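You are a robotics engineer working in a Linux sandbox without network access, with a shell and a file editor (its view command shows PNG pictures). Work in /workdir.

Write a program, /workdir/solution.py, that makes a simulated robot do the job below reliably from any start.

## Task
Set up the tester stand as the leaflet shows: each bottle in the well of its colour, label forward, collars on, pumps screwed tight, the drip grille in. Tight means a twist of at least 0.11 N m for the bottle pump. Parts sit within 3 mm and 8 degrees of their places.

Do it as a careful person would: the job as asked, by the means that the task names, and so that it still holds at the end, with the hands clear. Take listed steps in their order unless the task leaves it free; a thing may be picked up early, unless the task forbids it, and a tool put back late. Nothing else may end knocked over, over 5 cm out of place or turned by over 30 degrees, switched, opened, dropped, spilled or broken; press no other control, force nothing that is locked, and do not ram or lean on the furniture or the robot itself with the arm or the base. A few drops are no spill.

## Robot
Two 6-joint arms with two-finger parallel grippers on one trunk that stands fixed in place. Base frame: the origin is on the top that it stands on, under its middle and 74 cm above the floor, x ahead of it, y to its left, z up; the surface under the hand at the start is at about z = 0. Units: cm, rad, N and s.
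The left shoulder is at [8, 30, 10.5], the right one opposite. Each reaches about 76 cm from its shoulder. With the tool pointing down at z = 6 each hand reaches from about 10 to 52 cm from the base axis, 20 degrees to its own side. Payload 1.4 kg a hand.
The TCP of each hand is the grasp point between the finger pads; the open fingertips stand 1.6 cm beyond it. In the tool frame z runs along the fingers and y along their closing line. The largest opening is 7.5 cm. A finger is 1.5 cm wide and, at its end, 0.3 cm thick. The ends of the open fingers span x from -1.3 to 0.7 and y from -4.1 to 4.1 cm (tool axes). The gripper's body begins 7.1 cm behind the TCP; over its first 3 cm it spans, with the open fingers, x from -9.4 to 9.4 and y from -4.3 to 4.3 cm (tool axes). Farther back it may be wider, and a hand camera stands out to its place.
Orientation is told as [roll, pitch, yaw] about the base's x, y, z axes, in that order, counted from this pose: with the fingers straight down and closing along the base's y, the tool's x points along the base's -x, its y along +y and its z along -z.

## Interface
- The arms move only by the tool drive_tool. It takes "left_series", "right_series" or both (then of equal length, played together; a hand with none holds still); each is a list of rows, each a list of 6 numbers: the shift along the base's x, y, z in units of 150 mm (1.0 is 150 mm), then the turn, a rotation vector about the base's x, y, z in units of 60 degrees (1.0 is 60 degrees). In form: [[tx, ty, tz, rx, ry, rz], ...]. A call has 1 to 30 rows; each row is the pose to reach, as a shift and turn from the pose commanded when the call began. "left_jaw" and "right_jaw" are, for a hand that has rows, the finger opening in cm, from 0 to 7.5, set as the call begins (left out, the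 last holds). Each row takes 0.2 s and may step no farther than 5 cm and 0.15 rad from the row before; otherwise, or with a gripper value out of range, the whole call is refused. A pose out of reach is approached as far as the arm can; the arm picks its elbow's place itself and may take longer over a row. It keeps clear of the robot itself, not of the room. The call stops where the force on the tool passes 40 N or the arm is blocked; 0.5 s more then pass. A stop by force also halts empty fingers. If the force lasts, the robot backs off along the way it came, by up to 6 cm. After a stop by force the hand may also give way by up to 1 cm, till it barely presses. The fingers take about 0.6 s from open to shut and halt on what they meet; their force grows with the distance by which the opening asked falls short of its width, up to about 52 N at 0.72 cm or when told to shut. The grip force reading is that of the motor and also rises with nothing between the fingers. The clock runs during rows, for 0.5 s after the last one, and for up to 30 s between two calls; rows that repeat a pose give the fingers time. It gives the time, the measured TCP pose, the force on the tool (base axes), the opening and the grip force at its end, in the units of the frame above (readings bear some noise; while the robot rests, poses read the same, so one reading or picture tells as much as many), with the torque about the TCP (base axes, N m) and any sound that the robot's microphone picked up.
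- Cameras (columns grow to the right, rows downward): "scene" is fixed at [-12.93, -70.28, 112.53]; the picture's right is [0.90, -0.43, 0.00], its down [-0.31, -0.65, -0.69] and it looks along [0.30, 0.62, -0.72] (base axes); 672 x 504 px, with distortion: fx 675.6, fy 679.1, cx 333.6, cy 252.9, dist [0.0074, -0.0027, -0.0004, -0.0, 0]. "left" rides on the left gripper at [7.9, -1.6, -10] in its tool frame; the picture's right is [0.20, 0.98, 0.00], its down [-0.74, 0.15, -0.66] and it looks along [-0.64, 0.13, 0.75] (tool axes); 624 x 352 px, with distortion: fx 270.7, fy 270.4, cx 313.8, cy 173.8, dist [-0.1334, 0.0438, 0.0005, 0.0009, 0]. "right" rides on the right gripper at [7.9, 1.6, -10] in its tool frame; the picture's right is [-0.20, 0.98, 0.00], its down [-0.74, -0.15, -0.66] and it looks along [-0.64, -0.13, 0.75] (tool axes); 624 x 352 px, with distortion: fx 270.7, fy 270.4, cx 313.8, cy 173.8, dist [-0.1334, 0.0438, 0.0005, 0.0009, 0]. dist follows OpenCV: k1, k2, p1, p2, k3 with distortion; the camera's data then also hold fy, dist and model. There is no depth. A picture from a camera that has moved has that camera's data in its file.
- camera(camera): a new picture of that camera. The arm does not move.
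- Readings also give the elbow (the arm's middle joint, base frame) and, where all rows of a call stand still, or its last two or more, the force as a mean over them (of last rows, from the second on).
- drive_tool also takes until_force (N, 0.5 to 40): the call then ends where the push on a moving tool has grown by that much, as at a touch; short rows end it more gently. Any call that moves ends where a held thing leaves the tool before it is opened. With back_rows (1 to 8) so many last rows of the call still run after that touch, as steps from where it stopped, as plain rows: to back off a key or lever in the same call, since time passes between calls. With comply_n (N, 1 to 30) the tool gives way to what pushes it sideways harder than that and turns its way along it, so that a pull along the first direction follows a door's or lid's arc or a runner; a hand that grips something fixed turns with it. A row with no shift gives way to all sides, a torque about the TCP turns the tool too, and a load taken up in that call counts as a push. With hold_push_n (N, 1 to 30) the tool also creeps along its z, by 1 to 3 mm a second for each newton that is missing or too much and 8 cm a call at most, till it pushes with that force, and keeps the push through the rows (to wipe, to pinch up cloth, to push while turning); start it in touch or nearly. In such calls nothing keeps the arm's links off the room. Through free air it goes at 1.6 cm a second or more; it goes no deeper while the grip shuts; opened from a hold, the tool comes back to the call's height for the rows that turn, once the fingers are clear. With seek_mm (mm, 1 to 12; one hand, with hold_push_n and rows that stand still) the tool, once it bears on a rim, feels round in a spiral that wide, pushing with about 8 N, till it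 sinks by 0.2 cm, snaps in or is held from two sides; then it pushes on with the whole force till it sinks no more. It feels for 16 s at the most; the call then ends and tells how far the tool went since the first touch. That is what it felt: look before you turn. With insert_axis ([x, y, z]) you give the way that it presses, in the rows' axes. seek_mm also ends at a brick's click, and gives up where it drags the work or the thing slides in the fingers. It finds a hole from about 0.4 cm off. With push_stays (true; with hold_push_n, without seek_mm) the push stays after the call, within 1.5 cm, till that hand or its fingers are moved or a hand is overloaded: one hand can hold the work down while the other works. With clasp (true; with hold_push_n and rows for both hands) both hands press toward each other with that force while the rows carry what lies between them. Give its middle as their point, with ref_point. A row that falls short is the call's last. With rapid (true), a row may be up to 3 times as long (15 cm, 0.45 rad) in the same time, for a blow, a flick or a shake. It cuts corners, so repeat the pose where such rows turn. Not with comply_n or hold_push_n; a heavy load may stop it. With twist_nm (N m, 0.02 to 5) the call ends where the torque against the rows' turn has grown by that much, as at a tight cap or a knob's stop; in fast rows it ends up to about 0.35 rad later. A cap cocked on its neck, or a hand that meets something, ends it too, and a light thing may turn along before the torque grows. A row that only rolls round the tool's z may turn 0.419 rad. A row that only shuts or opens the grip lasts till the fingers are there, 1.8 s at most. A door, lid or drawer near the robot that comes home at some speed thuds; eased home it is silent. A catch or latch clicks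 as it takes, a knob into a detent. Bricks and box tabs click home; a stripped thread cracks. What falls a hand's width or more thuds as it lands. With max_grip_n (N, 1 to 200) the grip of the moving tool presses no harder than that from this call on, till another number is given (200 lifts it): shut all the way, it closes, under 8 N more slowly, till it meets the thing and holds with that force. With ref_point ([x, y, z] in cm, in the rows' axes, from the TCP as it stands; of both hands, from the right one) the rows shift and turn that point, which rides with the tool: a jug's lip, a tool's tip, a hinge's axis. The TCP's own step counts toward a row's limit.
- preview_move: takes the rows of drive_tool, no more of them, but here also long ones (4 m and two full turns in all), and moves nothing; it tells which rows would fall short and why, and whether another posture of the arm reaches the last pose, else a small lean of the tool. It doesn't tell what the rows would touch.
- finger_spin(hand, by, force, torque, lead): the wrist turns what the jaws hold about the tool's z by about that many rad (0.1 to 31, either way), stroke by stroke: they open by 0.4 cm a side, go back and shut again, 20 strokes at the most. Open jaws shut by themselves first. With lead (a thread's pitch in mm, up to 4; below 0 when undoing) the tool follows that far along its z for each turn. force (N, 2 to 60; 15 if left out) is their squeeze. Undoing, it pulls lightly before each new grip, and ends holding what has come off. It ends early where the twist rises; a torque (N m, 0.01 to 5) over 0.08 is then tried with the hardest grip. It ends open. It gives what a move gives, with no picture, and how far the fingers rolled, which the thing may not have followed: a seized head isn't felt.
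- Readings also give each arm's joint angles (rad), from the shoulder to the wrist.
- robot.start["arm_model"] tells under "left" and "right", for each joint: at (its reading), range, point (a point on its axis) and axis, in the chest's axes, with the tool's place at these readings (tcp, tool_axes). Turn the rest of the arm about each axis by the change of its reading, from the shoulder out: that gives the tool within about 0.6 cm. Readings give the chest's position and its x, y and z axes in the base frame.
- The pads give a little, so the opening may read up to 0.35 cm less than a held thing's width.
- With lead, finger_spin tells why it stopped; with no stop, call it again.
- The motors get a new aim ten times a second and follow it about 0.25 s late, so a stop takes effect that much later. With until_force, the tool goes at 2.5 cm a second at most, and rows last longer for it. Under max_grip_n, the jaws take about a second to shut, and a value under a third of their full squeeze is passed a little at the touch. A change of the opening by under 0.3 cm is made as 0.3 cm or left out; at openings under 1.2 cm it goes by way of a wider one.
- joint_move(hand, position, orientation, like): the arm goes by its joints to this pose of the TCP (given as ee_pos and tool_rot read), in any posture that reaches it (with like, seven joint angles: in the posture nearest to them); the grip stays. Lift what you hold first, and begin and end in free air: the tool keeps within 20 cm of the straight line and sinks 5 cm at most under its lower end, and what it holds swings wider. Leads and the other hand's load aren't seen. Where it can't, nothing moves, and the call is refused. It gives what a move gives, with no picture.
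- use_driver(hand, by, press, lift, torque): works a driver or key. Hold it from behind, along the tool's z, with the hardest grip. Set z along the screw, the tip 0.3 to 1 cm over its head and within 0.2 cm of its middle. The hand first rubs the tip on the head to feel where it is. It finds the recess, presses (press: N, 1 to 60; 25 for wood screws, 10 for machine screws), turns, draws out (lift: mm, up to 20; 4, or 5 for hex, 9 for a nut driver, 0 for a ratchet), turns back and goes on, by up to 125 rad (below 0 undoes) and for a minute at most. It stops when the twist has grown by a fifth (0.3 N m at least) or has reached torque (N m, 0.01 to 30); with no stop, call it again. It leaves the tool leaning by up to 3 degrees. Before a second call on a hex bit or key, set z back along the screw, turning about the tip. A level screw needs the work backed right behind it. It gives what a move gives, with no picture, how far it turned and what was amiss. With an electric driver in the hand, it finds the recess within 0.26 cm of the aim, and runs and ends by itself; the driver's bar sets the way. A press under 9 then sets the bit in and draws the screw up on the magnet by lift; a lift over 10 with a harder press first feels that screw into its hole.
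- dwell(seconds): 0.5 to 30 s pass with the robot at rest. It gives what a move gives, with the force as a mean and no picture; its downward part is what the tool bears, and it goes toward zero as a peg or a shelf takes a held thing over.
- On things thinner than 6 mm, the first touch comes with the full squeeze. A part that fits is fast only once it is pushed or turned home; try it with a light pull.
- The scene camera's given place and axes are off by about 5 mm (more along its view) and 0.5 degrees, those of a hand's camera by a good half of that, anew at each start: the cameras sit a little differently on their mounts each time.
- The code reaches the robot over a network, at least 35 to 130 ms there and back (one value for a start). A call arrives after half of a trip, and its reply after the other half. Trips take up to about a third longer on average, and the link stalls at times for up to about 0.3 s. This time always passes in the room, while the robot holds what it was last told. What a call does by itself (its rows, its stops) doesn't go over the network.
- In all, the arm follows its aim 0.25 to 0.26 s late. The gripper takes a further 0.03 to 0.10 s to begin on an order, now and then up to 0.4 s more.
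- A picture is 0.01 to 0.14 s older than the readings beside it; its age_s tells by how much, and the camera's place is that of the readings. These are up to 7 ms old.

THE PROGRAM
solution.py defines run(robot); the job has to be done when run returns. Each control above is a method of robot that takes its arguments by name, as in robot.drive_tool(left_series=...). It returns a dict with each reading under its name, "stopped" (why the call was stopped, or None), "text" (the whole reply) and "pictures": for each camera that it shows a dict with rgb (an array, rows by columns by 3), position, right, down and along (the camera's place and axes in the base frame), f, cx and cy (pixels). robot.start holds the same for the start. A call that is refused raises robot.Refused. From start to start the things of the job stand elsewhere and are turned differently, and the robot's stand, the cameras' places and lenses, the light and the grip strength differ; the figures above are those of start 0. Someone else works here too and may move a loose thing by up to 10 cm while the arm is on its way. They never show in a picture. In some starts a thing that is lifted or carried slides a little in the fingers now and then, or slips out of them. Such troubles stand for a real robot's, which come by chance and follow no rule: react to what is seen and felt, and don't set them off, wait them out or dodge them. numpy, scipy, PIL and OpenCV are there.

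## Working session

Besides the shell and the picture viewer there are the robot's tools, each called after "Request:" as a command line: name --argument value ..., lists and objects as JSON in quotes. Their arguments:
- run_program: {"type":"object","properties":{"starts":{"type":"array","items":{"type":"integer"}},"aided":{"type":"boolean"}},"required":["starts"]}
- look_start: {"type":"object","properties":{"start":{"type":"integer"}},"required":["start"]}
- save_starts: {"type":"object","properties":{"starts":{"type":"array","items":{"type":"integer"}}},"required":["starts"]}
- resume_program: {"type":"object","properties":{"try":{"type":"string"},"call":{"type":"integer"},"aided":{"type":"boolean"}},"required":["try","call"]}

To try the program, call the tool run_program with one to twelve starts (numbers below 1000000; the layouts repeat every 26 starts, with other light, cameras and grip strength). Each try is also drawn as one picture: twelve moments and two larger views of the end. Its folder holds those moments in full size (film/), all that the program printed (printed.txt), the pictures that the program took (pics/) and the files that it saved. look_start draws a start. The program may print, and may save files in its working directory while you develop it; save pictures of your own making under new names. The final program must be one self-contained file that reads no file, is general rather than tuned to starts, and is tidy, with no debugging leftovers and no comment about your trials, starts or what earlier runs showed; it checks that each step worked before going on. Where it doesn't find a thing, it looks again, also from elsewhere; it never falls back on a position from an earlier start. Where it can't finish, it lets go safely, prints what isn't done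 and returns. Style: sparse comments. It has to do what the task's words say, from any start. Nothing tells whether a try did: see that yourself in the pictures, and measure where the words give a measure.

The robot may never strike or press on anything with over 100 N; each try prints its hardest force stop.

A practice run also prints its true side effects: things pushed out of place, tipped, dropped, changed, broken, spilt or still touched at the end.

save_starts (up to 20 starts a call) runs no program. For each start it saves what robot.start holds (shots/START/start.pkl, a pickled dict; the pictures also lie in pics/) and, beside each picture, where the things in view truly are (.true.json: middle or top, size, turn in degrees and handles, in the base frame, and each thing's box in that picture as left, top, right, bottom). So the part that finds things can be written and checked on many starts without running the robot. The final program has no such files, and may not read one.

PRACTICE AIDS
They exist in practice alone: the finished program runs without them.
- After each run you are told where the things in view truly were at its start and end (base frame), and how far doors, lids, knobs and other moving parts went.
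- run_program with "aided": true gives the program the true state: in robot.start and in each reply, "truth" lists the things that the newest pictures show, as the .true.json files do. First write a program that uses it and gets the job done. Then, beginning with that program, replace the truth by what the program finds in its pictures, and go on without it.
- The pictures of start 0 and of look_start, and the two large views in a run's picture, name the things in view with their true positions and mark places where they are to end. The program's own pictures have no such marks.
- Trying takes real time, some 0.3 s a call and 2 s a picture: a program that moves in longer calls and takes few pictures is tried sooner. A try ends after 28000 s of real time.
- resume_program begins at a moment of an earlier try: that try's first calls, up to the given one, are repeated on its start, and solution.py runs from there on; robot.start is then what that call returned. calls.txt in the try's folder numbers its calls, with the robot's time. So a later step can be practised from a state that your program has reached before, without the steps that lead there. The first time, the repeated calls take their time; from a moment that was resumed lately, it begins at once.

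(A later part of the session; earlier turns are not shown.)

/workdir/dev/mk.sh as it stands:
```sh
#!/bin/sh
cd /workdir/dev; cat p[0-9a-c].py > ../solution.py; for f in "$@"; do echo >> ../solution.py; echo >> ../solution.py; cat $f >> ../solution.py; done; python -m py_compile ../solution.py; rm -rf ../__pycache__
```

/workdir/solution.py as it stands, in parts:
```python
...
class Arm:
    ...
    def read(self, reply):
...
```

```bash
cd /workdir/dev; mkdir -p bak34 && cp p[0-9a-c].py bak34/; ./mk.sh; cd ..; wc solution.py; awk 'length>120' solution.py | wc -l; grep -n "print(\|open(\|truth\|pickle\|import " solution.py; echo; grep -n "#" solution.py | cut -c1-170; python -m pyflakes solution.py 2>&1 | head
python - <<'E'
import ast,re
s=open('/workdir/solution.py').read()
t=ast.parse(s)
names=[]
for n in ast.walk(t):
    if isinstance(n,(ast.FunctionDef,ast.ClassDef)): names.append(n.name)
for n in t.body:
    if isinstance(n,ast.Assign):
        for x in ast.walk(n.targets[0]):
            if isinstance(x,ast.Name): names.append(x.id)
for n in sorted(set(names)):
    if len(re.findall(r'\b'+n+r'\b',s))<2: print('unused',n)
E
```

```text
  2895  18634 152414 solution.py
102
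5:import contextlib
6:import itertools
7:import math
8:from collections import namedtuple
9:from functools import cached_property
11:import cv2
12:import numpy as np
13:from scipy import ndimage
14:from scipy.sparse.csgraph import dijkstra
15:from scipy.spatial.distance import cdist
16:from scipy.spatial.transform import Rotation
2856:                print(trouble)
2893:        print(f"Not done: {count} {what}")
2895:        print("The tester stand is set up.")

24:# ---------------------------------------------------------------- geometry
119:# ---------------------------------------------------------------- kinematics
194:# ---------------------------------------------------------------- pictures
196:# hue and its spread in degrees, least saturation, least brightness
343:# ---------------------------------------------------------------- fitting shapes to pictures
513:# ---------------------------------------------------------------- the things
542:# the heights over the seat at which a part meets an opening and at which it is surely in, and the play that it has there
545:# a stretch of a thing, along a frame's z, that the fingers can close on from any side
891:# ---------------------------------------------------------------- the robot's shape
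895:# along a finger: z, its far and near edges in x, its thickness, and the number of balls across it
948:# ---------------------------------------------------------------- calibration
1069:# ---------------------------------------------------------------- keeping clear
1173:# ---------------------------------------------------------------- driving an arm
1314:# ---------------------------------------------------------------- spotting things in a picture
1572:# ---------------------------------------------------------------- the robot in its room
1782:# ---------------------------------------------------------------- keeping track of the things
2096:# ---------------------------------------------------------------- planning moves
2098:# grip is the tool's pose in the thing's frame, target the thing's pose in the stand's frame
2101:# things are put down only well within the table's edges: this part of it, in the stand's frame
2329:# ---------------------------------------------------------------- taking things and putting them in place
2331:# where an opening is tried for, in units of its play: along the camera's view, and across it
2538:# ---------------------------------------------------------------- screwing the pumps down
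2541:# the grip in N, the rad a row, and the twist in N m that ends the stroke
2657:# ---------------------------------------------------------------- the job
python3.13: No module named pyflakes
unused __str__
unused jacobian
```

```bash
cd /workdir; awk 'length>120{print length}' solution.py | sort -n | uniq -c | tail -20; grep -n "jacobian" -A12 solution.py | head -40; sed -n 1,25p solution.py; sed -n 2657,2895p solution.py
```

```text
     11 124
      6 125
      4 126
      7 127
      9 128
      3 129
      3 130
      7 131
      4 132
      2 133
      4 134
      3 135
      1 136
      2 137
      2 139
      2 141
      1 142
      2 143
      1 145
      1 146
185:def jacobian(hand, q):
186-    """The tool's step in its own axes for a small turn of each joint."""
187-    frames = links(hand, q)
188-    tool = frames[-1]
189-    axes = np.array([f[:3, i] for f, i in zip(frames, (2, 1, 1, 1, 2, 0))])
190-    levers = tool[:3, 3] - np.array([f[:3, 3] for f in frames[:6]])
191-    return np.vstack([(np.cross(axes, levers) @ tool[:3, :3]).T, (axes @ tool[:3, :3]).T])
192-
193-
194-# ---------------------------------------------------------------- pictures
195-
196-# hue and its spread in degrees, least saturation, least brightness
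197-PAINTS = {"purple": (44, 17, 0.13, 0.05), "pink": (10, 16, 0.13, 0.4), "orange": (-61, 12, 0.42, 0.3),
"""Sets up the tester stand: grille, bottles, collars and pumps, in the leaflet's order.

Lengths are in cm, angles in rad; a pose is a 4 x 4 matrix in the base frame.
"""
import contextlib
import itertools
import math
from collections import namedtuple
from functools import cached_property

import cv2
import numpy as np
from scipy import ndimage
from scipy.sparse.csgraph import dijkstra
from scipy.spatial.distance import cdist
from scipy.spatial.transform import Rotation

PI = math.pi
DEG = PI / 180
EX, EY, EZ = np.eye(3)
HANDS = ("left", "right")


# ---------------------------------------------------------------- geometry

# ---------------------------------------------------------------- the job

ORDER = Grille, Bottle, Collar, Pump
COUNTS = {Grille: 1, Bottle: 4, Collar: 4, Pump: 4}
PATIENCE = 24


class Job(Fitter):
    subject = None

    def bottle_under(self, place):
        return min(self.seated(Bottle), key=lambda bottle: norm((bottle.pose - place)[:2, 3]))

    def seats(self, thing):
        """The thing's places in the finished stand that are still empty."""
        if isinstance(thing, Grille):
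            places = hinge(2, np.array([0, PI]), Stand.TROUGH)
        elif isinstance(thing, Bottle):
            places = pose(Stand.WELLS[[self.stand.colours.index(thing.colour)]])
        else:
            taken = [point(inv(self.stand.pose), other.centre) for other in self.seated(type(thing))]
            places = np.concatenate([hinge(2, np.arange(24) * PI / 12, well + (Pump.REST if isinstance(thing, Pump) else Bottle.SHOULDER) * EZ)
                                     for well in Stand.WELLS if all(abs(other[0] - well[0]) > 3 for other in taken)])
        return self.stand.pose @ places

    def due(self):
        """The kind of thing that the leaflet wants next."""
        return next((kind for kind in ORDER if len(self.seated(kind)) < COUNTS[kind]), None)

    def move_for(self, thing):
        return self.plan(thing, self.seats(thing), aside=not (thing.ready and isinstance(thing, self.due())))

    def in_the_way(self, thing):
        """The loose things that hinder the move that there would be without them."""
        everything, others = self.things, self.loose(thing)
        self.things = [other for other in everything if other not in others]
        try:
            move = self.move_for(thing)
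        finally:
            self.things = everything
        places = np.r_[[thing.pose], self.seats(thing)[::6] if isinstance(thing, self.due()) else [thing.pose]]
        thing.hindered = True
        return [other for other in others if self.gaps(thing, places, [other]).min() < 0.4] + (self.brushed(move, 1.5) if move else [])

    def choose(self):
        """The cheapest move for a thing that is due, else for a thing that is in its way."""
        things = [thing for thing in self.loose() if isinstance(thing, self.due()) and thing.sure]
        tried, cramped = list(things), []
        while things:
            moves = sorted(filter(None, map(self.move_for, things)), key=lambda move: move.cost)
            for move in moves:
                if not (move.thing.stuck and self.brushed(move, 0.8)):
                    return move
            cramped += moves
            hindering = [other for thing in things for other in self.in_the_way(thing)]
            things = [other for other in self.loose(*tried) if other.sure and other in hindering]
            tried += things
        if cramped:
            return cramped[0]
        for thing in tried:
            thing.failures, thing.stuck = thing.failures + 1, thing.stuck + 1
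            if thing.stuck % 3 == 0:
                thing.tried = []
                self.doubt(thing)
        return None

    def in_seat(self, thing, picture):
        """Whether the picture shows the thing in the seat that its pose names, and where it is; None if it isn't seen."""
        seat, covers = thing.pose, self.covers(thing)
        starts = [align_grille(picture, seat) if isinstance(thing, Grille) else seat]
        if not isinstance(thing, Grille):
            starts += [nudged(seat, np.r_[0, 0, thing.GATES[-1].entry, tilt]) for tilt in circle(0.15, 0, 4)]
        fits = [fit_thing(thing, picture, [start], (0.4, 0.4, 0.5, 0.1, 0.1, 0.1), 0.6, covers, start) for start in starts]
        fit = max(fits, key=lambda fit: fit.support * (1.15 if fit is fits[0] else 1))
        marks = thing.skin[thing.skin[:, 2] >= 0]
        off = carry(fit.pose, marks) - carry(levelled(seat, fit.pose) if isinstance(thing, (Collar, Pump)) else seat, marks)
        if fit.quality < thing.FAINT or fit.support < 6:
            return None, seat
        return bool(np.abs(off[:, 2]).max() < thing.PROUD and norm(off[:, :2].mean(0)) < thing.ASTRAY), fit.pose

    def confirm(self, thing, picture=None):
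        """Tells whether the thing is in its seat, looking from elsewhere too if it doesn't seem so; else notes where it is."""
        bottle = self.bottle_under(thing.pose) if isinstance(thing, (Collar, Pump)) else None
        marks = carry(thing.pose, thing.skin[thing.skin[:, 2] >= 0][::3] * 1.2) + 0.4 * EZ
        thing.seated, visited, found = True, [], []
        for _ in range(3):
            if picture is None:
                arm, q = self.best_view(self.arms.values(), marks, lambda scales, _: np.minimum(scales, 14) ** 2, visited)
                visited.append(q)
                self.go(arm, q, 7.5)
                picture = self.look(arm.hand, bottle)
            seated, place = self.in_seat(thing, picture)
            if seated and isinstance(thing, Pump):
                thing.pose = levelled(thing.pose, place @ flat(0, 0, spout_turn(picture, place, set(self.of_kind(Pump)) - {thing})))
            if seated:
                return True
            picture = None
            found += [place] * (seated is not None)
            if len(found) == 2:
                break
        if found:
            thing.pose, thing.seated = found[-1], False
        else:
            self.doubt(thing)
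        return False

    def deliver(self, thing):
        move = self.move_for(thing) if self.holder(thing).setbacks < 3 else None
        move = move or self.plan(thing, self.seats(thing), aside=True)
        if not move:
            raise Trouble(f"there is no place for the {thing} as it is held")
        bottle = self.bottle_under(self.stand.pose @ move.target) if move.final and isinstance(thing, (Collar, Pump)) else None
        picture = self.put(move, bottle)
        if not move.final:
            if thing not in self.notice(picture) or not thing.ready:
                self.doubt(thing)
        elif not self.confirm(thing, picture):
            raise Trouble(f"the {thing} is not in its seat")

    def undone(self):
        counts = {f"{kind.__name__.lower()}(s) not in place": COUNTS[kind] - len(self.seated(kind)) for kind in ORDER}
        counts["pump(s) not tight"] = sum(not pump.tight for pump in self.seated(Pump))
        return {what: count for what, count in counts.items() if count}

    def step(self):
        """Puts down the thing that is held, or screws down a pump, or takes the next thing."""
        self.subject = next((arm.load for arm in self.arms.values() if arm.load), None)
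        if self.subject:
            return self.deliver(self.subject)
        self.subject = next((pump for pump in self.seated(Pump) if not pump.tight), None)
        if self.subject:
            return self.screw(self.subject, self.bottle_under(self.subject.pose))
        due = self.due()
        if any(kind in (Bottle, due) for kind, _ in self.missing()):
            self.park_both()
            self.notice(self.look("scene"))
            self.search(Bottle, due, pictures=6)
        move = self.choose()
        if move:
            self.subject = move.thing
            return self.pick(move)
        self.subject = next((thing for thing in self.loose() if isinstance(thing, due) and thing.sure and thing.remote), None)
        if self.subject:
            return self.rake(self.subject)
        self.look_again()
        raise Trouble(f"no {due.__name__.lower()} can be taken")

    def park_both(self):
        for arm in sorted(self.arms.values(), key=lambda arm: arm.parked):
            self.park(arm)

    def look_again(self):
        """Looks for what is missing, in the empty seats too; where no picture is clear, the likeliest find is taken for it."""
        kind = self.due()
        for thing in self.things:
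            thing.merit *= 1 if thing.sure else 0.4
        self.search(*ORDER, pictures=8)
        for thing in sorted(self.of_kind(kind), key=lambda thing: -thing.merit):
            thing.sure = thing.sure or (thing.merit > 2.5 and (kind, thing.colour) in self.missing())
        for colour in [colour for other, colour in self.missing() if other is kind]:
            for place in self.seats(kind(np.eye(4), colour))[::24]:
                thing = kind(place, colour)
                if (kind, colour) in self.missing() and self.confirm(thing):
                    thing.sure, thing.merit = True, 10.0
                    self.things.append(thing)

    def regain(self, arm):
        """The load has slipped: what still hangs in the fingers is to be put down near by, what is gone is to be looked for."""
        thing, pads = arm.load, point(arm.tool, PADS)
        if arm.width < 0.6 or (isinstance(thing, Bottle) and pads[2] < Bottle.MOUTH + 1):
            thing.pose = flat(*pads[:2]) @ thing.rests()[0]
            self.doubt(thing)
            return self.release(arm, 7.5)
        if isinstance(thing, Bottle) and arm.width < 2.5:
            arm.grip = arm.seized = inv(arm.tool) @ flat(*pads[:2], yaw_of(arm.tool @ arm.grip), pads[2] - 10.6)
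        arm.span, arm.sharp, arm.setbacks = arm.width, 1.0, arm.setbacks + 3
        self.see_load(arm, self.look(arm.hand))

    def recover(self, trouble):
        """Takes note of what went wrong, and of what has left the fingers."""
        if self.subject:
            self.subject.failures += 1
            if self.subject.failures % 4 == 0 and self.subject in self.loose():
                self.doubt(self.subject)
        for arm in self.arms.values():
            arm.setbacks += 1
            if arm.load and abs(arm.width - arm.span) > min(0.25, 0.5 * arm.span):
                self.regain(arm)
        if isinstance(trouble, HemmedIn):
            self.edge_away(trouble.arm)

    def attempt(self, action, tries=1):
        """Tells whether the action went through, at one of so many tries."""
        mishaps = Trouble, ValueError, self.robot.Refused
        for _ in range(tries):
            try:
                action()
                return True
            except mishaps as trouble:
                print(trouble)
                with contextlib.suppress(*mishaps):
                    self.recover(trouble)
        return False

    def work(self):
        """Goes on step by step for as long as the job gets nearer to its end."""
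        fewest, patience = math.inf, PATIENCE
        while self.undone() and patience:
            self.attempt(self.step)
            left = sum(self.undone().values()) + COUNTS[Pump] - len(self.seated(Pump))
            fewest, patience = min(left, fewest), PATIENCE if left < fewest else patience - 1

    def review(self):
        """The grille is the one part that nothing holds down."""
        for grille in self.seated(Grille):
            self.confirm(grille)

    def finish(self):
        """Puts down what is still held and takes both hands clear."""
        for arm in self.arms.values():
            if arm.load:
                arm.setbacks += 3
                self.deliver(arm.load)
        self.park_both()


def run(robot):
    job = Job(robot)
    if job.attempt(job.get_bearings, 2) and job.attempt(job.calibrate_both, 4):
        job.attempt(lambda: job.search(*ORDER), 3)
        job.work()
        if not job.undone():
            job.attempt(job.review, 2)
            job.work()
        job.attempt(job.finish, 10)
    for what, count in job.undone().items():
        print(f"Not done: {count} {what}")
    if not job.undone():
        print("The tester stand is set up.")
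```

```bash
cd /workdir/dev; grep -ln jacobian *.py; cat p0.py | sed -n 24,200p; cat p1.py
```

```text
a6.py
k1.py
p0.py
# ---------------------------------------------------------------- geometry

def norm(v):
    return np.linalg.norm(v, axis=-1)


def unit(v):
    v = np.asarray(v, float)
    return v / np.maximum(norm(v), 1e-9)[..., None]


def wrap(angle):
    return (angle + PI) % (2 * PI) - PI


def rot(vector):
    return Rotation.from_rotvec(vector).as_matrix()


def rotvec(matrix):
    return Rotation.from_matrix(matrix[..., :3, :3]).as_rotvec()


def pose(position=(0, 0, 0), axes=np.eye(3)):
    position, axes = np.asarray(position, float), np.asarray(axes, float)
    out = np.zeros(np.broadcast_shapes(position.shape[:-1], axes.shape[:-2]) + (4, 4))
    out[..., :3, :3], out[..., :3, 3], out[..., 3, 3] = axes, position, 1
    return out


def flat(x, y, yaw=0.0, z=0.0):
    return pose((x, y, z), rot(EZ * yaw))


def inv(t):
    back = np.swapaxes(t[..., :3, :3], -1, -2)
    return pose(-(back @ t[..., :3, 3:])[..., 0], back)


def carry(t, points):
    return np.asarray(points, float) @ np.swapaxes(t[..., :3, :3], -1, -2) + t[..., None, :3, 3]


def point(t, p):
    return t[..., :3, :3] @ np.asarray(p, float) + t[..., :3, 3]


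def yaw_of(t):
    return math.atan2(t[1, 0], t[0, 0])


def angle_between(a, b):
    return np.arccos(np.clip(np.sum(unit(a) * unit(b), -1), -1, 1))


def axes_from(z, x):
    z = unit(z)
    y = unit(np.cross(z, x))
    return np.stack([np.cross(y, z), y, z + 0 * y], -1)


def shifted(t, shift):
    return pose(t[..., :3, 3] + shift, t[..., :3, :3])


def turned(t, vector, about):
    r = rot(vector)
    return pose(about - r @ np.asarray(about, float), r) @ t


def nudged(t, step):
    """The pose moved by step: a shift and a turn in its own axes."""
    return t @ pose(step[:3], rot(step[3:]))


def step_between(a, b):
    d = inv(a) @ b
    return np.concatenate([d[..., :3, 3], rotvec(d)], -1)


def blend(a, b, shares):
    shares = np.asarray(shares, float)[:, None]
    turn = rotvec(b[:3, :3] @ a[:3, :3].T)
    return pose(a[:3, 3] + shares * (b[:3, 3] - a[:3, 3]), rot(shares * turn) @ a[:3, :3])


def grid(*axes):
    return np.stack(np.meshgrid(*axes, indexing="ij"), -1).reshape(-1, len(axes)).astype(float)


def circle(radius, z, count=24):
    a = np.arange(count) * 2 * PI / count
    return np.stack([radius * np.cos(a), radius * np.sin(a), z + 0 * a], -1)


# ---------------------------------------------------------------- kinematics

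TOOL_DOWN = np.diag([-1.0, 1.0, -1.0])
FLANGE_TO_TOOL = pose((16.63, 0, -4.4), [[0, 0, 1], [0, 1, 0], [-1, 0, 0]])
UPPER_ARM, FOREARM, WRIST = 26.4, (24.5, 6.0), 7.4
BASES = {"left": np.array([6.0, 30.0, 10.5]), "right": np.array([6.0, -30.0, 10.5])}
LOWER = np.array([-2.58, -1.536, 0.035, -1.536, -1.536, -2.059])
UPPER = np.array([2.58, 2.059, 3.054, 1.536, 1.536, 2.059])


def joints_read(hand, angles):
    """Readings as (swing, shoulder, elbow, pitch, side, roll), the same senses for both arms."""
    side = 1 if hand == "right" else -1
    a = angles
    return np.array([side * a[0], a[1], a[3], a[4], side * (PI / 2 - a[5]), side * a[6]])


def hinge(axis, angle, position=(0, 0, 0)):
    i, j = (axis + 1) % 3, (axis + 2) % 3
    out = np.zeros(np.shape(angle) + (4, 4))
    out[..., i, i] = out[..., j, j] = np.cos(angle)
    out[..., j, i], out[..., i, j] = np.sin(angle), -np.sin(angle)
    out[..., axis, axis] = out[..., 3, 3] = 1
    out[..., :3, 3] = position
    return out


def links(hand, q):
    """The poses of the six links and of the tool."""
    q = np.moveaxis(np.asarray(q, float), -1, 0)
    out = [hinge(2, q[0], BASES[hand])]
    for step in (hinge(1, q[1], (2, 0, 0)), hinge(1, q[2] - PI / 2, (0, 0, UPPER_ARM)),
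                 hinge(1, q[3], (FOREARM[0], 0, FOREARM[1])), hinge(2, q[4], (WRIST, 0, 0)),
                 hinge(0, q[5]), FLANGE_TO_TOOL):
        out.append(out[-1] @ step)
    return out


def forward(hand, q):
    return links(hand, q)[-1]


def inverse(hand, tool, zeros=0.0):
    """Joint angles for tool poses, and how far they stay inside their ranges (below 0: out of reach)."""
    flange = tool @ inv(FLANGE_TO_TOOL)
    w = flange[..., :3, 3] - BASES[hand]
    swing = np.arctan2(w[..., 1], w[..., 0])
    r = (hinge(2, -swing) @ flange)[..., :3, :3]
    side = np.arcsin(np.clip(r[..., 1, 0], -1, 1))
    pitch = np.arctan2(-r[..., 2, 0], r[..., 0, 0])
    roll = np.arctan2(-r[..., 1, 2], r[..., 1, 1])
    out = np.hypot(w[..., 0], w[..., 1]) - 2 - WRIST * np.cos(pitch)
    up = w[..., 2] + WRIST * np.sin(pitch)
    fore, crook = math.hypot(*FOREARM), math.atan2(FOREARM[1], FOREARM[0])
    cosine = (out ** 2 + up ** 2 - UPPER_ARM ** 2 - fore ** 2) / (2 * UPPER_ARM * fore)
    bend = np.arccos(np.clip(cosine, -1, 1))
    shoulder = np.arctan2(out, up) - np.arctan2(fore * np.sin(bend), UPPER_ARM + fore * np.cos(bend))
    elbow = bend + crook
    q = np.stack([swing, shoulder, elbow, pitch - shoulder - elbow + PI / 2, side, roll], -1)
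    return q, np.minimum(slack(q - zeros), 0.3 * (bend - 0.08) - np.maximum(cosine - 1, 0))


def slack(q):
    return np.minimum(q - LOWER, UPPER - q).min(-1)


def jacobian(hand, q):
    """The tool's step in its own axes for a small turn of each joint."""
    frames = links(hand, q)
    tool = frames[-1]
    axes = np.array([f[:3, i] for f, i in zip(frames, (2, 1, 1, 1, 2, 0))])
    levers = tool[:3, 3] - np.array([f[:3, 3] for f in frames[:6]])
    return np.vstack([(np.cross(axes, levers) @ tool[:3, :3]).T, (axes @ tool[:3, :3]).T])


# ---------------------------------------------------------------- pictures

# hue and its spread in degrees, least saturation, least brightness
PAINTS = {"purple": (44, 17, 0.13, 0.05), "pink": (10, 16, 0.13, 0.4), "orange": (-61, 12, 0.42, 0.3),
          "yellow": (-82, 9, 0.36, 0.35), "green": (-128, 18, 0.26, 0.2), "blue": (150, 18, 0.22, 0.2)}
COLOURS = ("blue", "orange", "green", "pink")


def ramp(x, width):
    return np.clip(0.5 + x / width, 0, 1)


def sample(image, uv, outside=0.0):
    uv = np.asarray(uv, np.float32)
    flat_uv = uv.reshape(-1, 2)
    count = len(flat_uv)
    padded = np.zeros((count // 1024 + 1, 1024, 2), np.float32)
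    padded.reshape(-1, 2)[:count] = flat_uv
    out = cv2.remap(image, padded, None, cv2.INTER_LINEAR, borderValue=(outside,) * 3)
    return out.reshape((-1,) + image.shape[2:])[:count].reshape(uv.shape[:-1] + image.shape[2:])


class Picture:
    """A camera picture, balanced so that the table is a grey of brightness 1."""

    def __init__(self, data, camera="scene", cast=None):
        self.raw, self.camera = np.asarray(data["rgb"]), camera
        u, _, v = np.linalg.svd(np.array([data["right"], data["down"], data["along"]], float).T)
        self.given = pose(data["position"], u @ v)
        self.pose, self.q, self.width, self.tool = self.given, np.zeros(6), 0.0, None
        self.focal = np.array([data["f"], data.get("fy", data["f"])], float)
        self.centre = np.array([data["cx"], data["cy"]], float) - 0.5
        self.dist = np.array(data.get("dist", np.zeros(5)), float)
        self.hidden = np.zeros(self.raw.shape[:2], np.float32)
        self.cast, self.masks = cast, {}

    def lens(self, local):
        depth = np.maximum(local[..., 2], 0.5)
        x, y = np.clip(local[..., 0] / depth, -3, 3), np.clip(local[..., 1] / depth, -3, 3)
        k1, k2, p1, p2, k3 = self.dist
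        r = x * x + y * y
        g = 1 + r * (k1 + r * (k2 + r * k3))
        uv = np.stack([x * g + 2 * p1 * x * y + p2 * (r + 2 * x * x),
                       y * g + p1 * (r + 2 * y * y) + 2 * p2 * x * y], -1) * self.focal + self.centre
        return np.where(local[..., 2:] > 0.5, uv, -1e3)

    def project(self, points):
        return self.lens((np.asarray(points, float) - self.pose[:3, 3]) @ self.pose[:3, :3])

    def rays(self, uv):
        (fx, fy), (cx, cy) = self.focal, self.centre
        xy = cv2.undistortPoints(np.asarray(uv, float).reshape(-1, 1, 2),
                                 np.array([[fx, 0, cx], [0, fy, cy], [0, 0, 1]]), self.dist)[:, 0]
        return unit(np.c_[xy, np.ones(len(xy))] @ self.pose[:3, :3].T)

    def on_level(self, uv, z):
        rays = self.rays(uv)
        return self.pose[:3, 3] + rays * ((z - self.pose[2, 3]) / np.minimum(rays[:, 2], -1e-3))[:, None]

    def scale(self, points):
        """Pixels to a centimetre there."""
        way = points - self.pose[:3, 3]
        return self.focal[0] / norm(way) / np.maximum(unit(way) @ self.pose[:3, 2], 0.6) ** 0.8

    def shows(self, uv):
        return sample(self.hidden, uv, 1.0) < 0.01

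    def hide(self, points, margin, mask=None):
        local, mask = carry(inv(self.pose), points), self.hidden if mask is None else mask
        local = local[local[:, 2] > np.maximum(0.6, 0.45 * norm(local[:, :2]))]
        if len(local) >= 3:
            hull = cv2.convexHull(self.lens(local).round().astype(np.int32))
            cv2.fillConvexPoly(mask, hull, 1.0)
            cv2.polylines(mask, [hull], True, 1.0, 2 * margin + 1)

    def hide_balls(self, balls, margin):
        for ball in balls:
            across = axes_from(ball[:3] - self.pose[:3, 3], EX + 0.3 * EY)
            if angle_between(across[:, 2], self.pose[:3, 2]) < 1.2:
                self.hide(ball[:3] + circle(1.08 * ball[3], 0, 8) @ across.T, margin)

    @cached_property
    def white(self):
        soft = cv2.blur(self.raw, (5, 5)).astype(np.float32)
        uv = self.project(grid(np.arange(8, 56, 1.0), np.arange(-50, 50, 1.0), [0]))
        for pixels in (sample(soft, uv[self.shows(uv)]), soft[::4, ::4].reshape(-1, 3)):
            cast = np.array([1.02, 1.0, 0.94]) if self.cast is None else self.cast
            level = pixels / cast + 1
            grey = pixels[(level.max(1) < 1.17 * level.min(1)) & (pixels[:, 1] > 75)]
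            if len(grey) > 100:
                return np.median(grey, 0) if self.cast is None else np.median(grey[:, 1]) * cast
        return 135 * cast

    @cached_property
    def rgb(self):
        return cv2.GaussianBlur((self.raw / self.white).astype(np.float32), (0, 0), 0.6)

    @cached_property
    def light(self):
        return self.rgb.mean(2)

    def tint(self, haze):
        """Hue and saturation; more haze leaves dark pixels less of their colour."""
        log = np.log(cv2.GaussianBlur(self.rgb, (0, 0), 0.5) + haze)
        a, b = log[..., 0] - log[..., 1], log[..., 2] - log[..., 1]
        return np.arctan2(b, a) / DEG, np.hypot(a, b)

    @cached_property
    def chroma(self):
        return self.tint(0.046)

    def mask(self, paint):
        """How surely each pixel has this paint, from 0 to 1."""
        if paint not in self.masks:
            self.masks[paint] = self.classify(paint).astype(np.float32)
        return self.masks[paint]

    def classify(self, paint):
        hue, saturation = self.tint(0.012) if paint.startswith("any") else self.chroma
        if paint.split()[-1] in PAINTS:
            middle, spread, least, dimmest = PAINTS[paint.split()[-1]]
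            off = np.abs((hue - middle + 180) % 360 - 180)
            pure = ramp(spread - off, 8) * ramp(saturation - least, 0.6 * least)
            if paint.startswith("any"):
                return 0.5 * pure + 0.5 * ramp(spread + 6 - off, 12) * ramp(saturation - 0.45 * least - 0.008 / (self.light + 0.01), 0.4 * least)
            return pure * ramp(self.rgb.max(2) - dimmest, 0.5 * dimmest)
        if paint == "tag":
            return np.max([self.mask(c) for c in COLOURS], 0) * ramp(self.light - 0.5, 0.2)
        if paint == "black":
            return ramp(0.5 - self.light, 0.3) * ramp(0.22 - saturation, 0.14)
        if paint == "ink":
            return np.maximum(-1.5 * np.log(self.light + 0.05) - 0.25, 0) * ramp(0.25 - saturation, 0.14)
        if paint == "dark":
            return ramp(0.6 - self.light, 0.7)
        if paint in ("shade", "shine"):
            return np.log(self.light + 0.05) * (1.5 if paint == "shine" else -1.1)
        if paint in ("white", "pale"):
            size = 9 if self.camera == "scene" else 21
            floor = cv2.morphologyEx(self.light, cv2.MORPH_OPEN, np.ones((size, size)))
            if paint == "pale":
                return ramp(self.light / (floor + 0.01) - 1.1, 0.16) * ramp(self.light - 0.55, 0.3) * ramp(0.16 - saturation, 0.1)
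            return ramp(self.light - floor - 0.13, 0.2) * ramp(self.light - 0.9, 0.3) * ramp(0.16 - saturation, 0.1)
        if paint == "grey":
            return ramp(0.8 - self.light, 0.3) * ramp(self.light - 0.35, 0.15) * ramp(0.17 - saturation, 0.1)
        if paint == "table":
            return ramp(0.3 - np.abs(self.light - 1.02), 0.1) * ramp(0.11 - saturation, 0.04)
        raise KeyError(paint)


# ---------------------------------------------------------------- fitting shapes to pictures

class Covers:
    """Solids that hide what lies behind them."""

    def __init__(self, solids):
        self.back = inv(np.array([s.frame for s in solids]).reshape(-1, 4, 4))
        self.half = np.array([s.half - 0.1 * s.radius * (EX + EY) + 0.15 for s in solids]).reshape(-1, 1, 3)

    def block(self, eye, points):
        start = carry(self.back, [eye])
        way = carry(self.back, points - 0.45 * unit(points - eye)) - start + 1e-9
        a, b = (-self.half - start) / way, (self.half - start) / way
        enter, leave = np.minimum(a, b).max(2), np.maximum(a, b).min(2)
        return ((enter < leave) & (enter < 1) & (leave > 0)).any(0)


class Edges:
    """Points on a shape's edges as one camera sees them, with the paint on their inner side."""

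    def __init__(self, picture, view):
        self.picture, self.view = picture, view
        self.eye = inv(view)[:3, 3]
        self.parts = []

    def pixels(self, points):
        return self.picture.lens(np.asarray(points, float) @ self.view[:3, :3].T + self.view[:3, 3])

    def hull(self, cloud):
        cloud = np.asarray(cloud, float)
        local = carry(self.view, cloud)
        xy = local[:, :2] / np.maximum(local[:, 2:], 0.5)
        return cloud[cv2.convexHull((300 * xy).astype(np.float32), returnPoints=False)[:, 0]]

    def within(self, corners, uv, margin=0.0):
        ends = self.pixels(corners)
        along = unit(np.roll(ends, -1, 0) - ends)
        offset = uv[:, None] - ends
        depth = along[:, 0] * offset[..., 1] - along[:, 1] * offset[..., 0]
        return (depth >= -margin).all(1)

    def outline(self, cloud, paint, spacing=0.4, behind=(), inside=(), hole=False, keep=None, weight=1.0):
        """The outline of a convex piece, where the pieces in behind don't cover it."""
        corners = self.hull(cloud)
        sides = np.roll(corners, -1, 0) - corners
        ends = np.cumsum(norm(sides))
        at = np.arange(0.5 * spacing, ends[-1], spacing)
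        k = np.searchsorted(ends, at)
        along = unit(sides[k])
        points = corners[k] + sides[k] - along * (ends[k] - at)[:, None]
        uv = self.pixels(points)
        tangent = unit(self.pixels(points + 0.05 * along) - uv)
        normals = np.c_[tangent[:, 1], -tangent[:, 0]] * (-1 if hole else 1)
        good = np.ones(len(points), bool) if keep is None else keep(points)
        for other in behind:
            good &= ~self.within(self.hull(other), uv, 1.0)
        for other in inside:
            good &= self.within(self.hull(other), uv)
        self.parts.append((paint, points[good], normals[good], weight))

    def line(self, start, end, inner, paint, spacing=0.4, weight=1.0):
        """A straight edge; inner is any point on its painted side."""
        start, end = np.asarray(start, float), np.asarray(end, float)
        count = max(1, round(norm(end - start) / spacing))
        points = start + (end - start) * ((np.arange(count) + 0.5) / count)[:, None]
        uv = self.pixels(points)
        tangent = unit(self.pixels(points + 0.05 * unit(end - start)) - uv)
        normals = np.c_[tangent[:, 1], -tangent[:, 0]]
        side = np.sign(np.sum(normals * (uv - self.pixels(points + 0.05 * unit(inner - points))), 1))
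        self.parts.append((paint, points, normals * side[:, None], weight))

    def rectangles(self, centres, x, y, paint):
        """Level rectangles with half sizes x and y."""
        marks = np.r_[grid([-x, x], [-0.6 * y, 0, 0.6 * y], [0]), grid([0], [-y, y], [0])]
        outward = np.tile(np.r_[np.repeat([-EX, EX], 3, 0), [-EY, EY]], (len(centres), 1))
        points = (centres[:, None] + marks).reshape(-1, 3)
        uv = self.pixels(points)
        tangent = unit(self.pixels(points + 0.05 * np.cross(outward, EZ)) - uv)
        normals = np.c_[tangent[:, 1], -tangent[:, 0]]
        normals *= np.sign(np.sum(normals * (self.pixels(points + 0.05 * outward) - uv), 1))[:, None]
        for ends in (False, True):
            pick = (outward[:, 1] != 0) == ends
            self.parts.append((paint, points[pick], normals[pick], 2.0 if ends else 0.5))

    def include(self, draw, place, weight, visible):
        """The edges of another shape that stands at that place, as far as visible(eye, points) lets them through."""
        other = Edges(self.picture, self.view @ place)
        draw(other)
        for paint, points, normals, own in other.parts:
            good = visible(self.eye, carry(place, points))
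            self.parts.append((paint, carry(place, points)[good], normals[good], own * weight))

    def search(self, reach, covers=None):
        """Looks across each edge for where it is in the picture: points, normals, pixels, weights."""
        t = np.arange(-reach - 2, reach + 2.01, 0.5)
        found, self.expected, self.total = [], 0.0, 0.0
        for paint, points, normals, weight in self.parts:
            self.total += weight * len(points)
            uv = self.pixels(points)
            good = self.picture.shows(uv + 2 * normals) & self.picture.shows(uv - 2 * normals)
            if covers and good.any():
                good &= ~covers.block(self.picture.pose[:3, 3], carry(self.picture.pose @ self.view, points))
            if not good.any():
                continue
            points, normals, uv = points[good], normals[good], uv[good]
            self.expected += weight * len(points)
            line = uv[:, None] + normals[:, None] * t[:, None]
            rgb, member = sample(self.picture.rgb, line), sample(self.picture.mask(paint), line)
            clear = self.picture.shows(line)
            slope = norm(rgb[:, 2:] - rgb[:, :-2])
            change = np.clip(member[:, :-8] - member[:, 8:], 0, 1) * (clear[:, :-8] & clear[:, 8:])
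            peak = (slope[:, 3:-3] >= slope[:, 2:-4]) & (slope[:, 3:-3] >= slope[:, 4:-2])
            score = peak * change * np.sqrt(slope[:, 3:-3]) * np.exp(-0.5 * (t[4:-4] / reach) ** 2)
            k, row = score.argmax(1), np.arange(len(uv))
            before, top, after = slope[row, k + 2], slope[row, k + 3], slope[row, k + 4]
            fine = 0.25 * (after - before) / np.maximum(2 * top - before - after, 1e-6)
            sure = np.clip(2.5 * change[row, k] - 0.25, 0, 1) * np.clip(top / 0.05, 0, 1) * peak[row, k]
            found.append((points, normals, uv + normals * (t[k + 4] + np.clip(fine, -0.5, 0.5))[:, None],
                          sure * weight))
        return [np.concatenate(column) for column in zip(*found)]


def displaced(t, d):
    """The pose shifted, and turned about its own origin, in the base's axes."""
    return pose(t[:3, 3] + d[:3], rot(d[3:]) @ t[:3, :3])


def displacement(a, b):
    turn = rotvec(b[..., :3, :3] @ np.swapaxes(a[..., :3, :3], -1, -2))
    return np.concatenate([b[..., :3, 3] - a[..., :3, 3], turn], -1)


class Fit:
    """A shape's pose, drawn to its edges in the pictures and held back by a prior."""

    def __init__(self, draw, start, pictures, spread, reaches, prior=None, covers=None):
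        spread = np.asarray(spread, float)
        stiffness = np.linalg.inv(np.diag(spread ** 2) if spread.ndim == 1 else spread)
        prior = start if prior is None else prior
        self.pose = start
        for reach in reaches:
            matches, self.expected, total = [], 0.0, 0.0
            for picture in pictures:
                edges = Edges(picture, inv(picture.pose) @ self.pose)
                draw(edges)
                found = edges.search(reach, covers)
                self.expected, total = self.expected + edges.expected, total + edges.total
                if found:
                    matches.append((picture, *found))
            for _ in range(3):
                self.information, pull, self.support = np.zeros((6, 6)), np.zeros(6), 0.0
                for picture, points, normals, targets, weights in matches:
                    lever = points @ self.pose[:3, :3].T
                    uv = picture.project(lever + self.pose[:3, 3] + 0.01 * np.eye(4)[:, None, 1:])
                    miss = np.sum((uv[0] - targets) * normals, 1)
                    slope = np.sum((uv[1:] - uv[0]) * normals, 2).T / 0.01
                    rows = np.c_[slope, np.cross(lever, slope)]
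                    grain = np.maximum(0.9, 0.065 * picture.scale(lever + self.pose[:3, 3]))
                    scale = np.maximum(0.9 * grain, reach / 3)
                    trust = weights / (1 + (miss / scale) ** 2) / scale ** 2
                    self.information += rows.T @ (rows * trust[:, None])
                    pull += rows.T @ (trust * miss)
                    self.support += np.sum(weights * np.exp(-0.5 * (miss / grain) ** 2))
                off = displacement(prior, self.pose)
                self.pose = displaced(self.pose, -np.linalg.solve(self.information + stiffness, pull + stiffness @ off))
        self.quality, self.share = self.support / max(self.expected, 1.0), self.expected / max(total, 1.0)
        self.covariance = np.linalg.inv(self.information + stiffness)
        self.strain = math.sqrt(off @ stiffness @ off)
```

```bash
cd /workdir/dev; cat p3.py; awk 'length>128{print FILENAME":"FNR": "$0}' p[0-9a-c].py
```

```text
# ---------------------------------------------------------------- calibration

class Calibration:
    """The cameras' true mounts, the joints' true zeros and the stand's place, from pictures of stand and fingers."""

    PARTS = {"left": 0, "right": 12, "scene": 24, "stand": 30}
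    MOUNT = [0.17, 0.19, 0.45, 0.005, 0.005, 0.005]
    ZEROS = [0.02, 0.012, 0.015, 0.055, 0.04, 0.07]
    SPREAD = np.array((MOUNT + ZEROS) * 2 + [0.5, 0.5, 1.0, 0.009, 0.009, 0.009, 3, 3, 0.12])
    PLAY = np.array([0.0025, 0.001, 0.0015, 0.002, 0.004, 0.002])
    FLOOR = np.diag(np.array([0.04, 0.04, 0.04, 0.001, 0.001, 0.001]) ** 2)

    def __init__(self, given):
        self.given, self.sightings, self.origin = given, [], np.eye(4)
        self.x, self.covariance = np.zeros(33), np.diag(self.SPREAD ** 2)
        self.anchors = np.zeros(33), np.diag(self.SPREAD ** -2)

    def mount(self, camera, x=None):
        k = self.PARTS[camera]
        return nudged(self.given[camera], (self.x if x is None else x)[k:k + 6])

    def zeros(self, hand, x=None):
        k = self.PARTS[hand] + 6
        return (self.x if x is None else x)[k:k + 6]

    def count(self, camera):
        return sum(sighting[0] == camera for sighting in self.sightings)

    def stand(self, x=None):
        return self.origin @ flat(*(self.x if x is None else x)[30:])

    def camera(self, camera, q, x=None):
        if camera == "scene":
            return self.mount(camera, x) + np.zeros(np.shape(q)[:-1] + (4, 4))
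        return forward(camera, q + self.zeros(camera, x)) @ self.mount(camera, x)

    def apparent(self, camera, q, assumed, x=None):
        """Where the stand seems to be in a picture whose camera is assumed at that pose."""
        return assumed @ inv(self.camera(camera, q, x)) @ self.stand(x)

    def slopes(self, camera, q, assumed):
        here, k = self.apparent(camera, q, assumed), self.PARTS[camera]
        out = np.zeros(here.shape[:-2] + (6, 33))
        for i in [*range(k, k + (6 if camera == "scene" else 12)), 30, 31, 32]:
            out[..., i] = displacement(here, self.apparent(camera, q, assumed, self.x + 1e-4 * np.eye(33)[i])) / 1e-4
        return here, out

    def noise(self, camera, slopes):
        if camera == "scene":
            return 4 * self.FLOOR
        joints = slopes[:, self.PARTS[camera] + 6:][:, :6] * self.PLAY
        return joints @ joints.T + self.FLOOR

    def see_fingers(self, hand, pictures):
        """Finds the camera's mount from pictures of the open, empty fingers."""
        k, given = self.PARTS[hand], self.given[hand]
        places = [picture.pose for picture in pictures]
        masks = [picture.hidden for picture in pictures]
        for picture in pictures:
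            picture.pose, picture.hidden = given, np.zeros_like(picture.hidden)
        slopes = np.array([displacement(np.eye(4), given @ inv(nudged(given, 1e-4 * e))) / 1e-4 for e in np.eye(6)]).T
        spread = slopes @ np.diag(self.SPREAD[k:k + 6] ** 2) @ slopes.T
        fit = Fit(lambda edges: draw_fingers(edges, pictures[0].width), np.eye(4), pictures, spread, (16, 10, 6, 3, 2, 2))
        for picture, place, mask in zip(pictures, places, masks):
            picture.pose, picture.hidden = place, mask
        if fit.quality > 0.35:
            information = slopes.T @ fit.information @ slopes / max(1.0, fit.support / 80)
            self.anchors[0][k:k + 6] = step_between(given, inv(fit.pose) @ given)
            self.anchors[1][k:k + 6, k:k + 6] = information + np.diag(self.SPREAD[k:k + 6] ** -2)
            self.solve()
        return fit.quality > 0.35

    def see_stand(self, picture, draw, covers=None):
        """Fits the stand in a picture, learns from it and sets the picture's pose to match."""
        camera, q = picture.camera, picture.q
        picture.pose = self.camera(camera, q)
        start, slopes = self.slopes(camera, q, picture.pose)
        noise = self.noise(camera, slopes)
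        spread = slopes @ self.covariance @ slopes.T + 4 * noise
        root = np.linalg.cholesky(spread)
        marks = Stand.TAGS
        uv = picture.project(carry(start, marks))
        if not picture.shows(uv).any():
            return False
        doubt = math.sqrt(sum(np.mean(norm(picture.project(carry(displaced(start, d), marks)) - uv)[picture.shows(uv)] ** 2)
                              for d in root.T))
        reaches = [r for r in (26, 16, 10, 6) if r < 3.5 * doubt] + [4, 3, 2, 2]
        best, random = None, np.random.default_rng(0)
        for attempt in range(16 if doubt > 14 else 6 if doubt > 4 else 1):
            guess = displaced(start, root @ random.normal(size=6) * (attempt > 0))
            fit = Fit(draw, guess, [picture], spread, reaches, start, covers)
            best = fit if best is None or fit.support > best.support else best
            if best.quality > 0.7:
                break
        if best.support < (50 if doubt > 6 else 20) or best.quality < (0.5 if doubt > 6 else 0.35) or best.strain > 5:
            return False
        blur = np.linalg.inv(best.information + 1e-3 * np.linalg.inv(spread))
        measured = displaced(start, (spread + blur) @ np.linalg.solve(spread, displacement(start, best.pose)))
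        self.sightings.append((camera, q, picture.pose, measured, np.linalg.inv(blur + noise)))
        self.solve()
        picture.pose = self.stand() @ inv(best.pose) @ picture.pose
        return True

    def solve(self):
        for _ in range(2):
            centre, stiffness = self.anchors
            stiffness, pull = stiffness.copy(), stiffness @ (self.x - centre)
            for camera in ("left", "right", "scene"):
                own = [s[1:] for s in self.sightings if s[0] == camera][-1 if camera == "scene" else -60:]
                if own:
                    q, assumed, measured, weight = map(np.array, zip(*own))
                    here, slopes = self.slopes(camera, q, assumed)
                    miss = displacement(measured, here)
                    if len(own) > 4:
                        weight = weight / (1 + np.einsum("ni,nij,nj->n", miss, weight, miss) / 25)[:, None, None]
                    stiffness += np.einsum("nia,nij,njb->ab", slopes, weight, slopes, optimize=True)
                    pull += np.einsum("nia,nij,nj->a", slopes, weight, miss)
            self.covariance = np.linalg.inv(stiffness)
            self.x = self.x - self.covariance @ pull
p1.py:127:                 return 0.5 * pure + 0.5 * ramp(spread + 6 - off, 12) * ramp(saturation - 0.45 * least - 0.008 / (self.light + 0.01), 0.4 * least)
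p1.py:143:                 return ramp(self.light / (floor + 0.01) - 1.1, 0.16) * ramp(self.light - 0.55, 0.3) * ramp(0.16 - saturation, 0.1)
p4.py:131:         self.shown = pose(reply[hand + "_ee_pos"], Rotation.from_euler("xyz", reply[hand + "_tool_rot"]).as_matrix() @ TOOL_DOWN)
p4.py:162:         lever = sum(share * norm(frames[k][..., :2, 3] - BASES[self.hand][:2]) for k, share in ((2, 0.18), (3, 0.36), (5, 0.36), (6, 0.1)))
p5.py:33:     for contour in cv2.findContours(cv2.morphologyEx(mask, cv2.MORPH_CLOSE, np.ones((3, 3))), cv2.RETR_EXTERNAL, cv2.CHAIN_APPROX_SIMPLE)[0]:
p5.py:117:             yield [pose(spot + 2.05 * EZ, rot(PI * EX)) for spot in floors(picture, uv[i[k], j[k]], 2.2)], Collar.SPREAD[:5] + (0.14,)
p5.py:139:     tones = np.where(picture.shows(uv)[:, None], np.log(sample(picture.rgb, uv) + 0.05), np.nan).reshape(len(bars), 3, 3, 3).mean(2)
p5.py:147:     contrast, apart = slot_contrast(picture, place[None], slots, [np.linspace(-1, 1, 7)])[0, :, 0], strip_contrast(picture, place, slots)
p5.py:158:         striped = contrast[inner].min() > 0.13 and contrast[outer].max() < 0.25 * contrast[inner].min() and not beyond[outer].min() > 0.5
p5.py:168:     gains = np.sqrt(np.clip(slot_contrast(picture, places, np.arange(-13.0 - lengthwise, 14 + lengthwise), rows), 0, 0.5)).mean(2) - 0.2
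p5.py:175:         return grid(PHASES, np.arange(-side, side + 0.01, 0.15 + 0.15 * (side > 0.5)), [0], [0], [0], np.linspace(-angle, angle, 7))
p5.py:204:         ripple = np.clip(shade - cv2.GaussianBlur(shade, (0, 0), 2), -0.12, 0.12) * cv2.erode(valid.astype(np.uint8), np.ones((5, 5)))
p6.py:89:         held = [s for arm in self.arms.values() if arm.load and arm.load not in without for s in arm.load.solids(arm.tool @ arm.grip)]
p6.py:115:                  if part.seated and isinstance(part, (Bottle, Collar)) and picture.shows(picture.project(carry(part.pose, part.skin))).any()]
p6.py:155:             return Fit(thing.draw, tool @ grip, [picture], in_grip(thing, tool, grip, slide), np.minimum(reaches, thing.FINEST), covers=covers)
p7.py:74:             turn = spout_turn(picture, thing.pose, [t for t in self.of_kind(Pump) if t.sure and norm(t.centre - thing.centre) > 2.5])
p7.py:76:                 other = Fit(thing.draw, thing.pose @ flat(0, 0, turn), [picture], thing.spread + JITTER, (3, 2, 2), covers=self.covers(thing))
p7.py:84:             return fit.quality > 0.55 and fit.share > 0.4 and scale > 7 and count_slots(picture, thing.pose, self.covers(thing)) == 0
p7.py:118:         fit = fit_thing(thing, picture, starts, thing.spread + slack ** 2 * JITTER, 0.5 + 0.3 * slack, self.covers(thing), thing.pose)
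p7.py:166:             fit = fit_thing(leaflet, picture, [leaflet.pose], leaflet.spread + JITTER * 0.2, 1.8 + leaflet.spread[0, 0] / 2, self.covers(leaflet))
p7.py:242:         """Goes by the scene camera, with the arms swung out of its view; where the stand stays hidden, by the hands' cameras."""
p8.py:76:         """Tries many sets of numbers within bounds and varies those that rate best; gives the best in order, and their ratings."""
p8.py:123:             load = np.min([self.gaps(thing, shifted(thing.pose, share * shifts[keep]), others) for share in (0.3, 0.5, 0.7, 1)], 0)
p8.py:124:             worth[keep] = np.interp(hand, (-9, 0.2, 1), (-18, 0.4, 0.8)) + np.minimum(load, 0.7) + np.minimum(3 * margin.min(0)[keep], 0.3)
p8.py:188:         return Move(totals[i, j], thing, arms[j // count], *(column[j % count] for column in (grips.tool, grips.opening, grips.width)),
p8.py:205:         gaps = np.minimum(self.gaps(thing, places, self.fixtures), 0.7) + np.minimum(self.gaps(thing, places, self.standing(thing)), 0)
p8.py:226:                 grips = joined(grips, *(self.odd_grips(thing, arm, shaft) for arm in self.arms.values() for shaft in thing.SHAFTS))
p9.py:28:         q, margin = arm.solve(inv(arm.error) @ shifted(arm.tool @ pose(axes=rot(self.random.normal(0, 0.07, (count, 3)))), shifts))
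p9.py:30:         worth = gaps[-1] + 5 * (gaps.min(0) - gaps[0]) + 3 * np.minimum(margin, 0.2) - 99 * ((margin < 0) | (travel(arm.q, q) > 6))
p9.py:35:         """Makes sure that the load still lies in the hand as it did; one that has slid badly is to be put down and taken anew."""
p9.py:46:         still, risen = (sum(Fit(part.draw, shifted(part.pose, up * EZ), [picture], (0.25, 0.25, 0.15, 0.03, 0.03, 0.02), (6, 4, 2),
p9.py:75:             if arm.solve(tool)[1] < 0.01 or room.clearance(q, gripper_balls(arm.hand, move.opening), 1)[0] < -0.05 - thing.daring:
p9.py:195:         self.go(arm, arm.solve(above @ inv(arm.grip))[0], upright=(arm.grip[:3, 2], tilt) if isinstance(thing, Bottle) else None)
pa.py:29:             return Fit(pump.draw, pump.pose, [picture], (0.3, 0.3, 0.4, 0.02, 0.02, 0.02), (10, 6, 3, 2), covers=self.covers(pump))
pa.py:44:         """The most of that turn that the arm can give the pump in one go, its fingers clear of the spout: turn, first yaw, lean."""
pb.py:24:             places = np.concatenate([hinge(2, np.arange(24) * PI / 12, well + (Pump.REST if isinstance(thing, Pump) else Bottle.SHOULDER) * EZ)
pb.py:45:         return [other for other in others if self.gaps(thing, places, [other]).min() < 0.4] + (self.brushed(move, 1.5) if move else [])
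pb.py:96:                 thing.pose = levelled(thing.pose, place @ flat(0, 0, spout_turn(picture, place, set(self.of_kind(Pump)) - {thing})))
```

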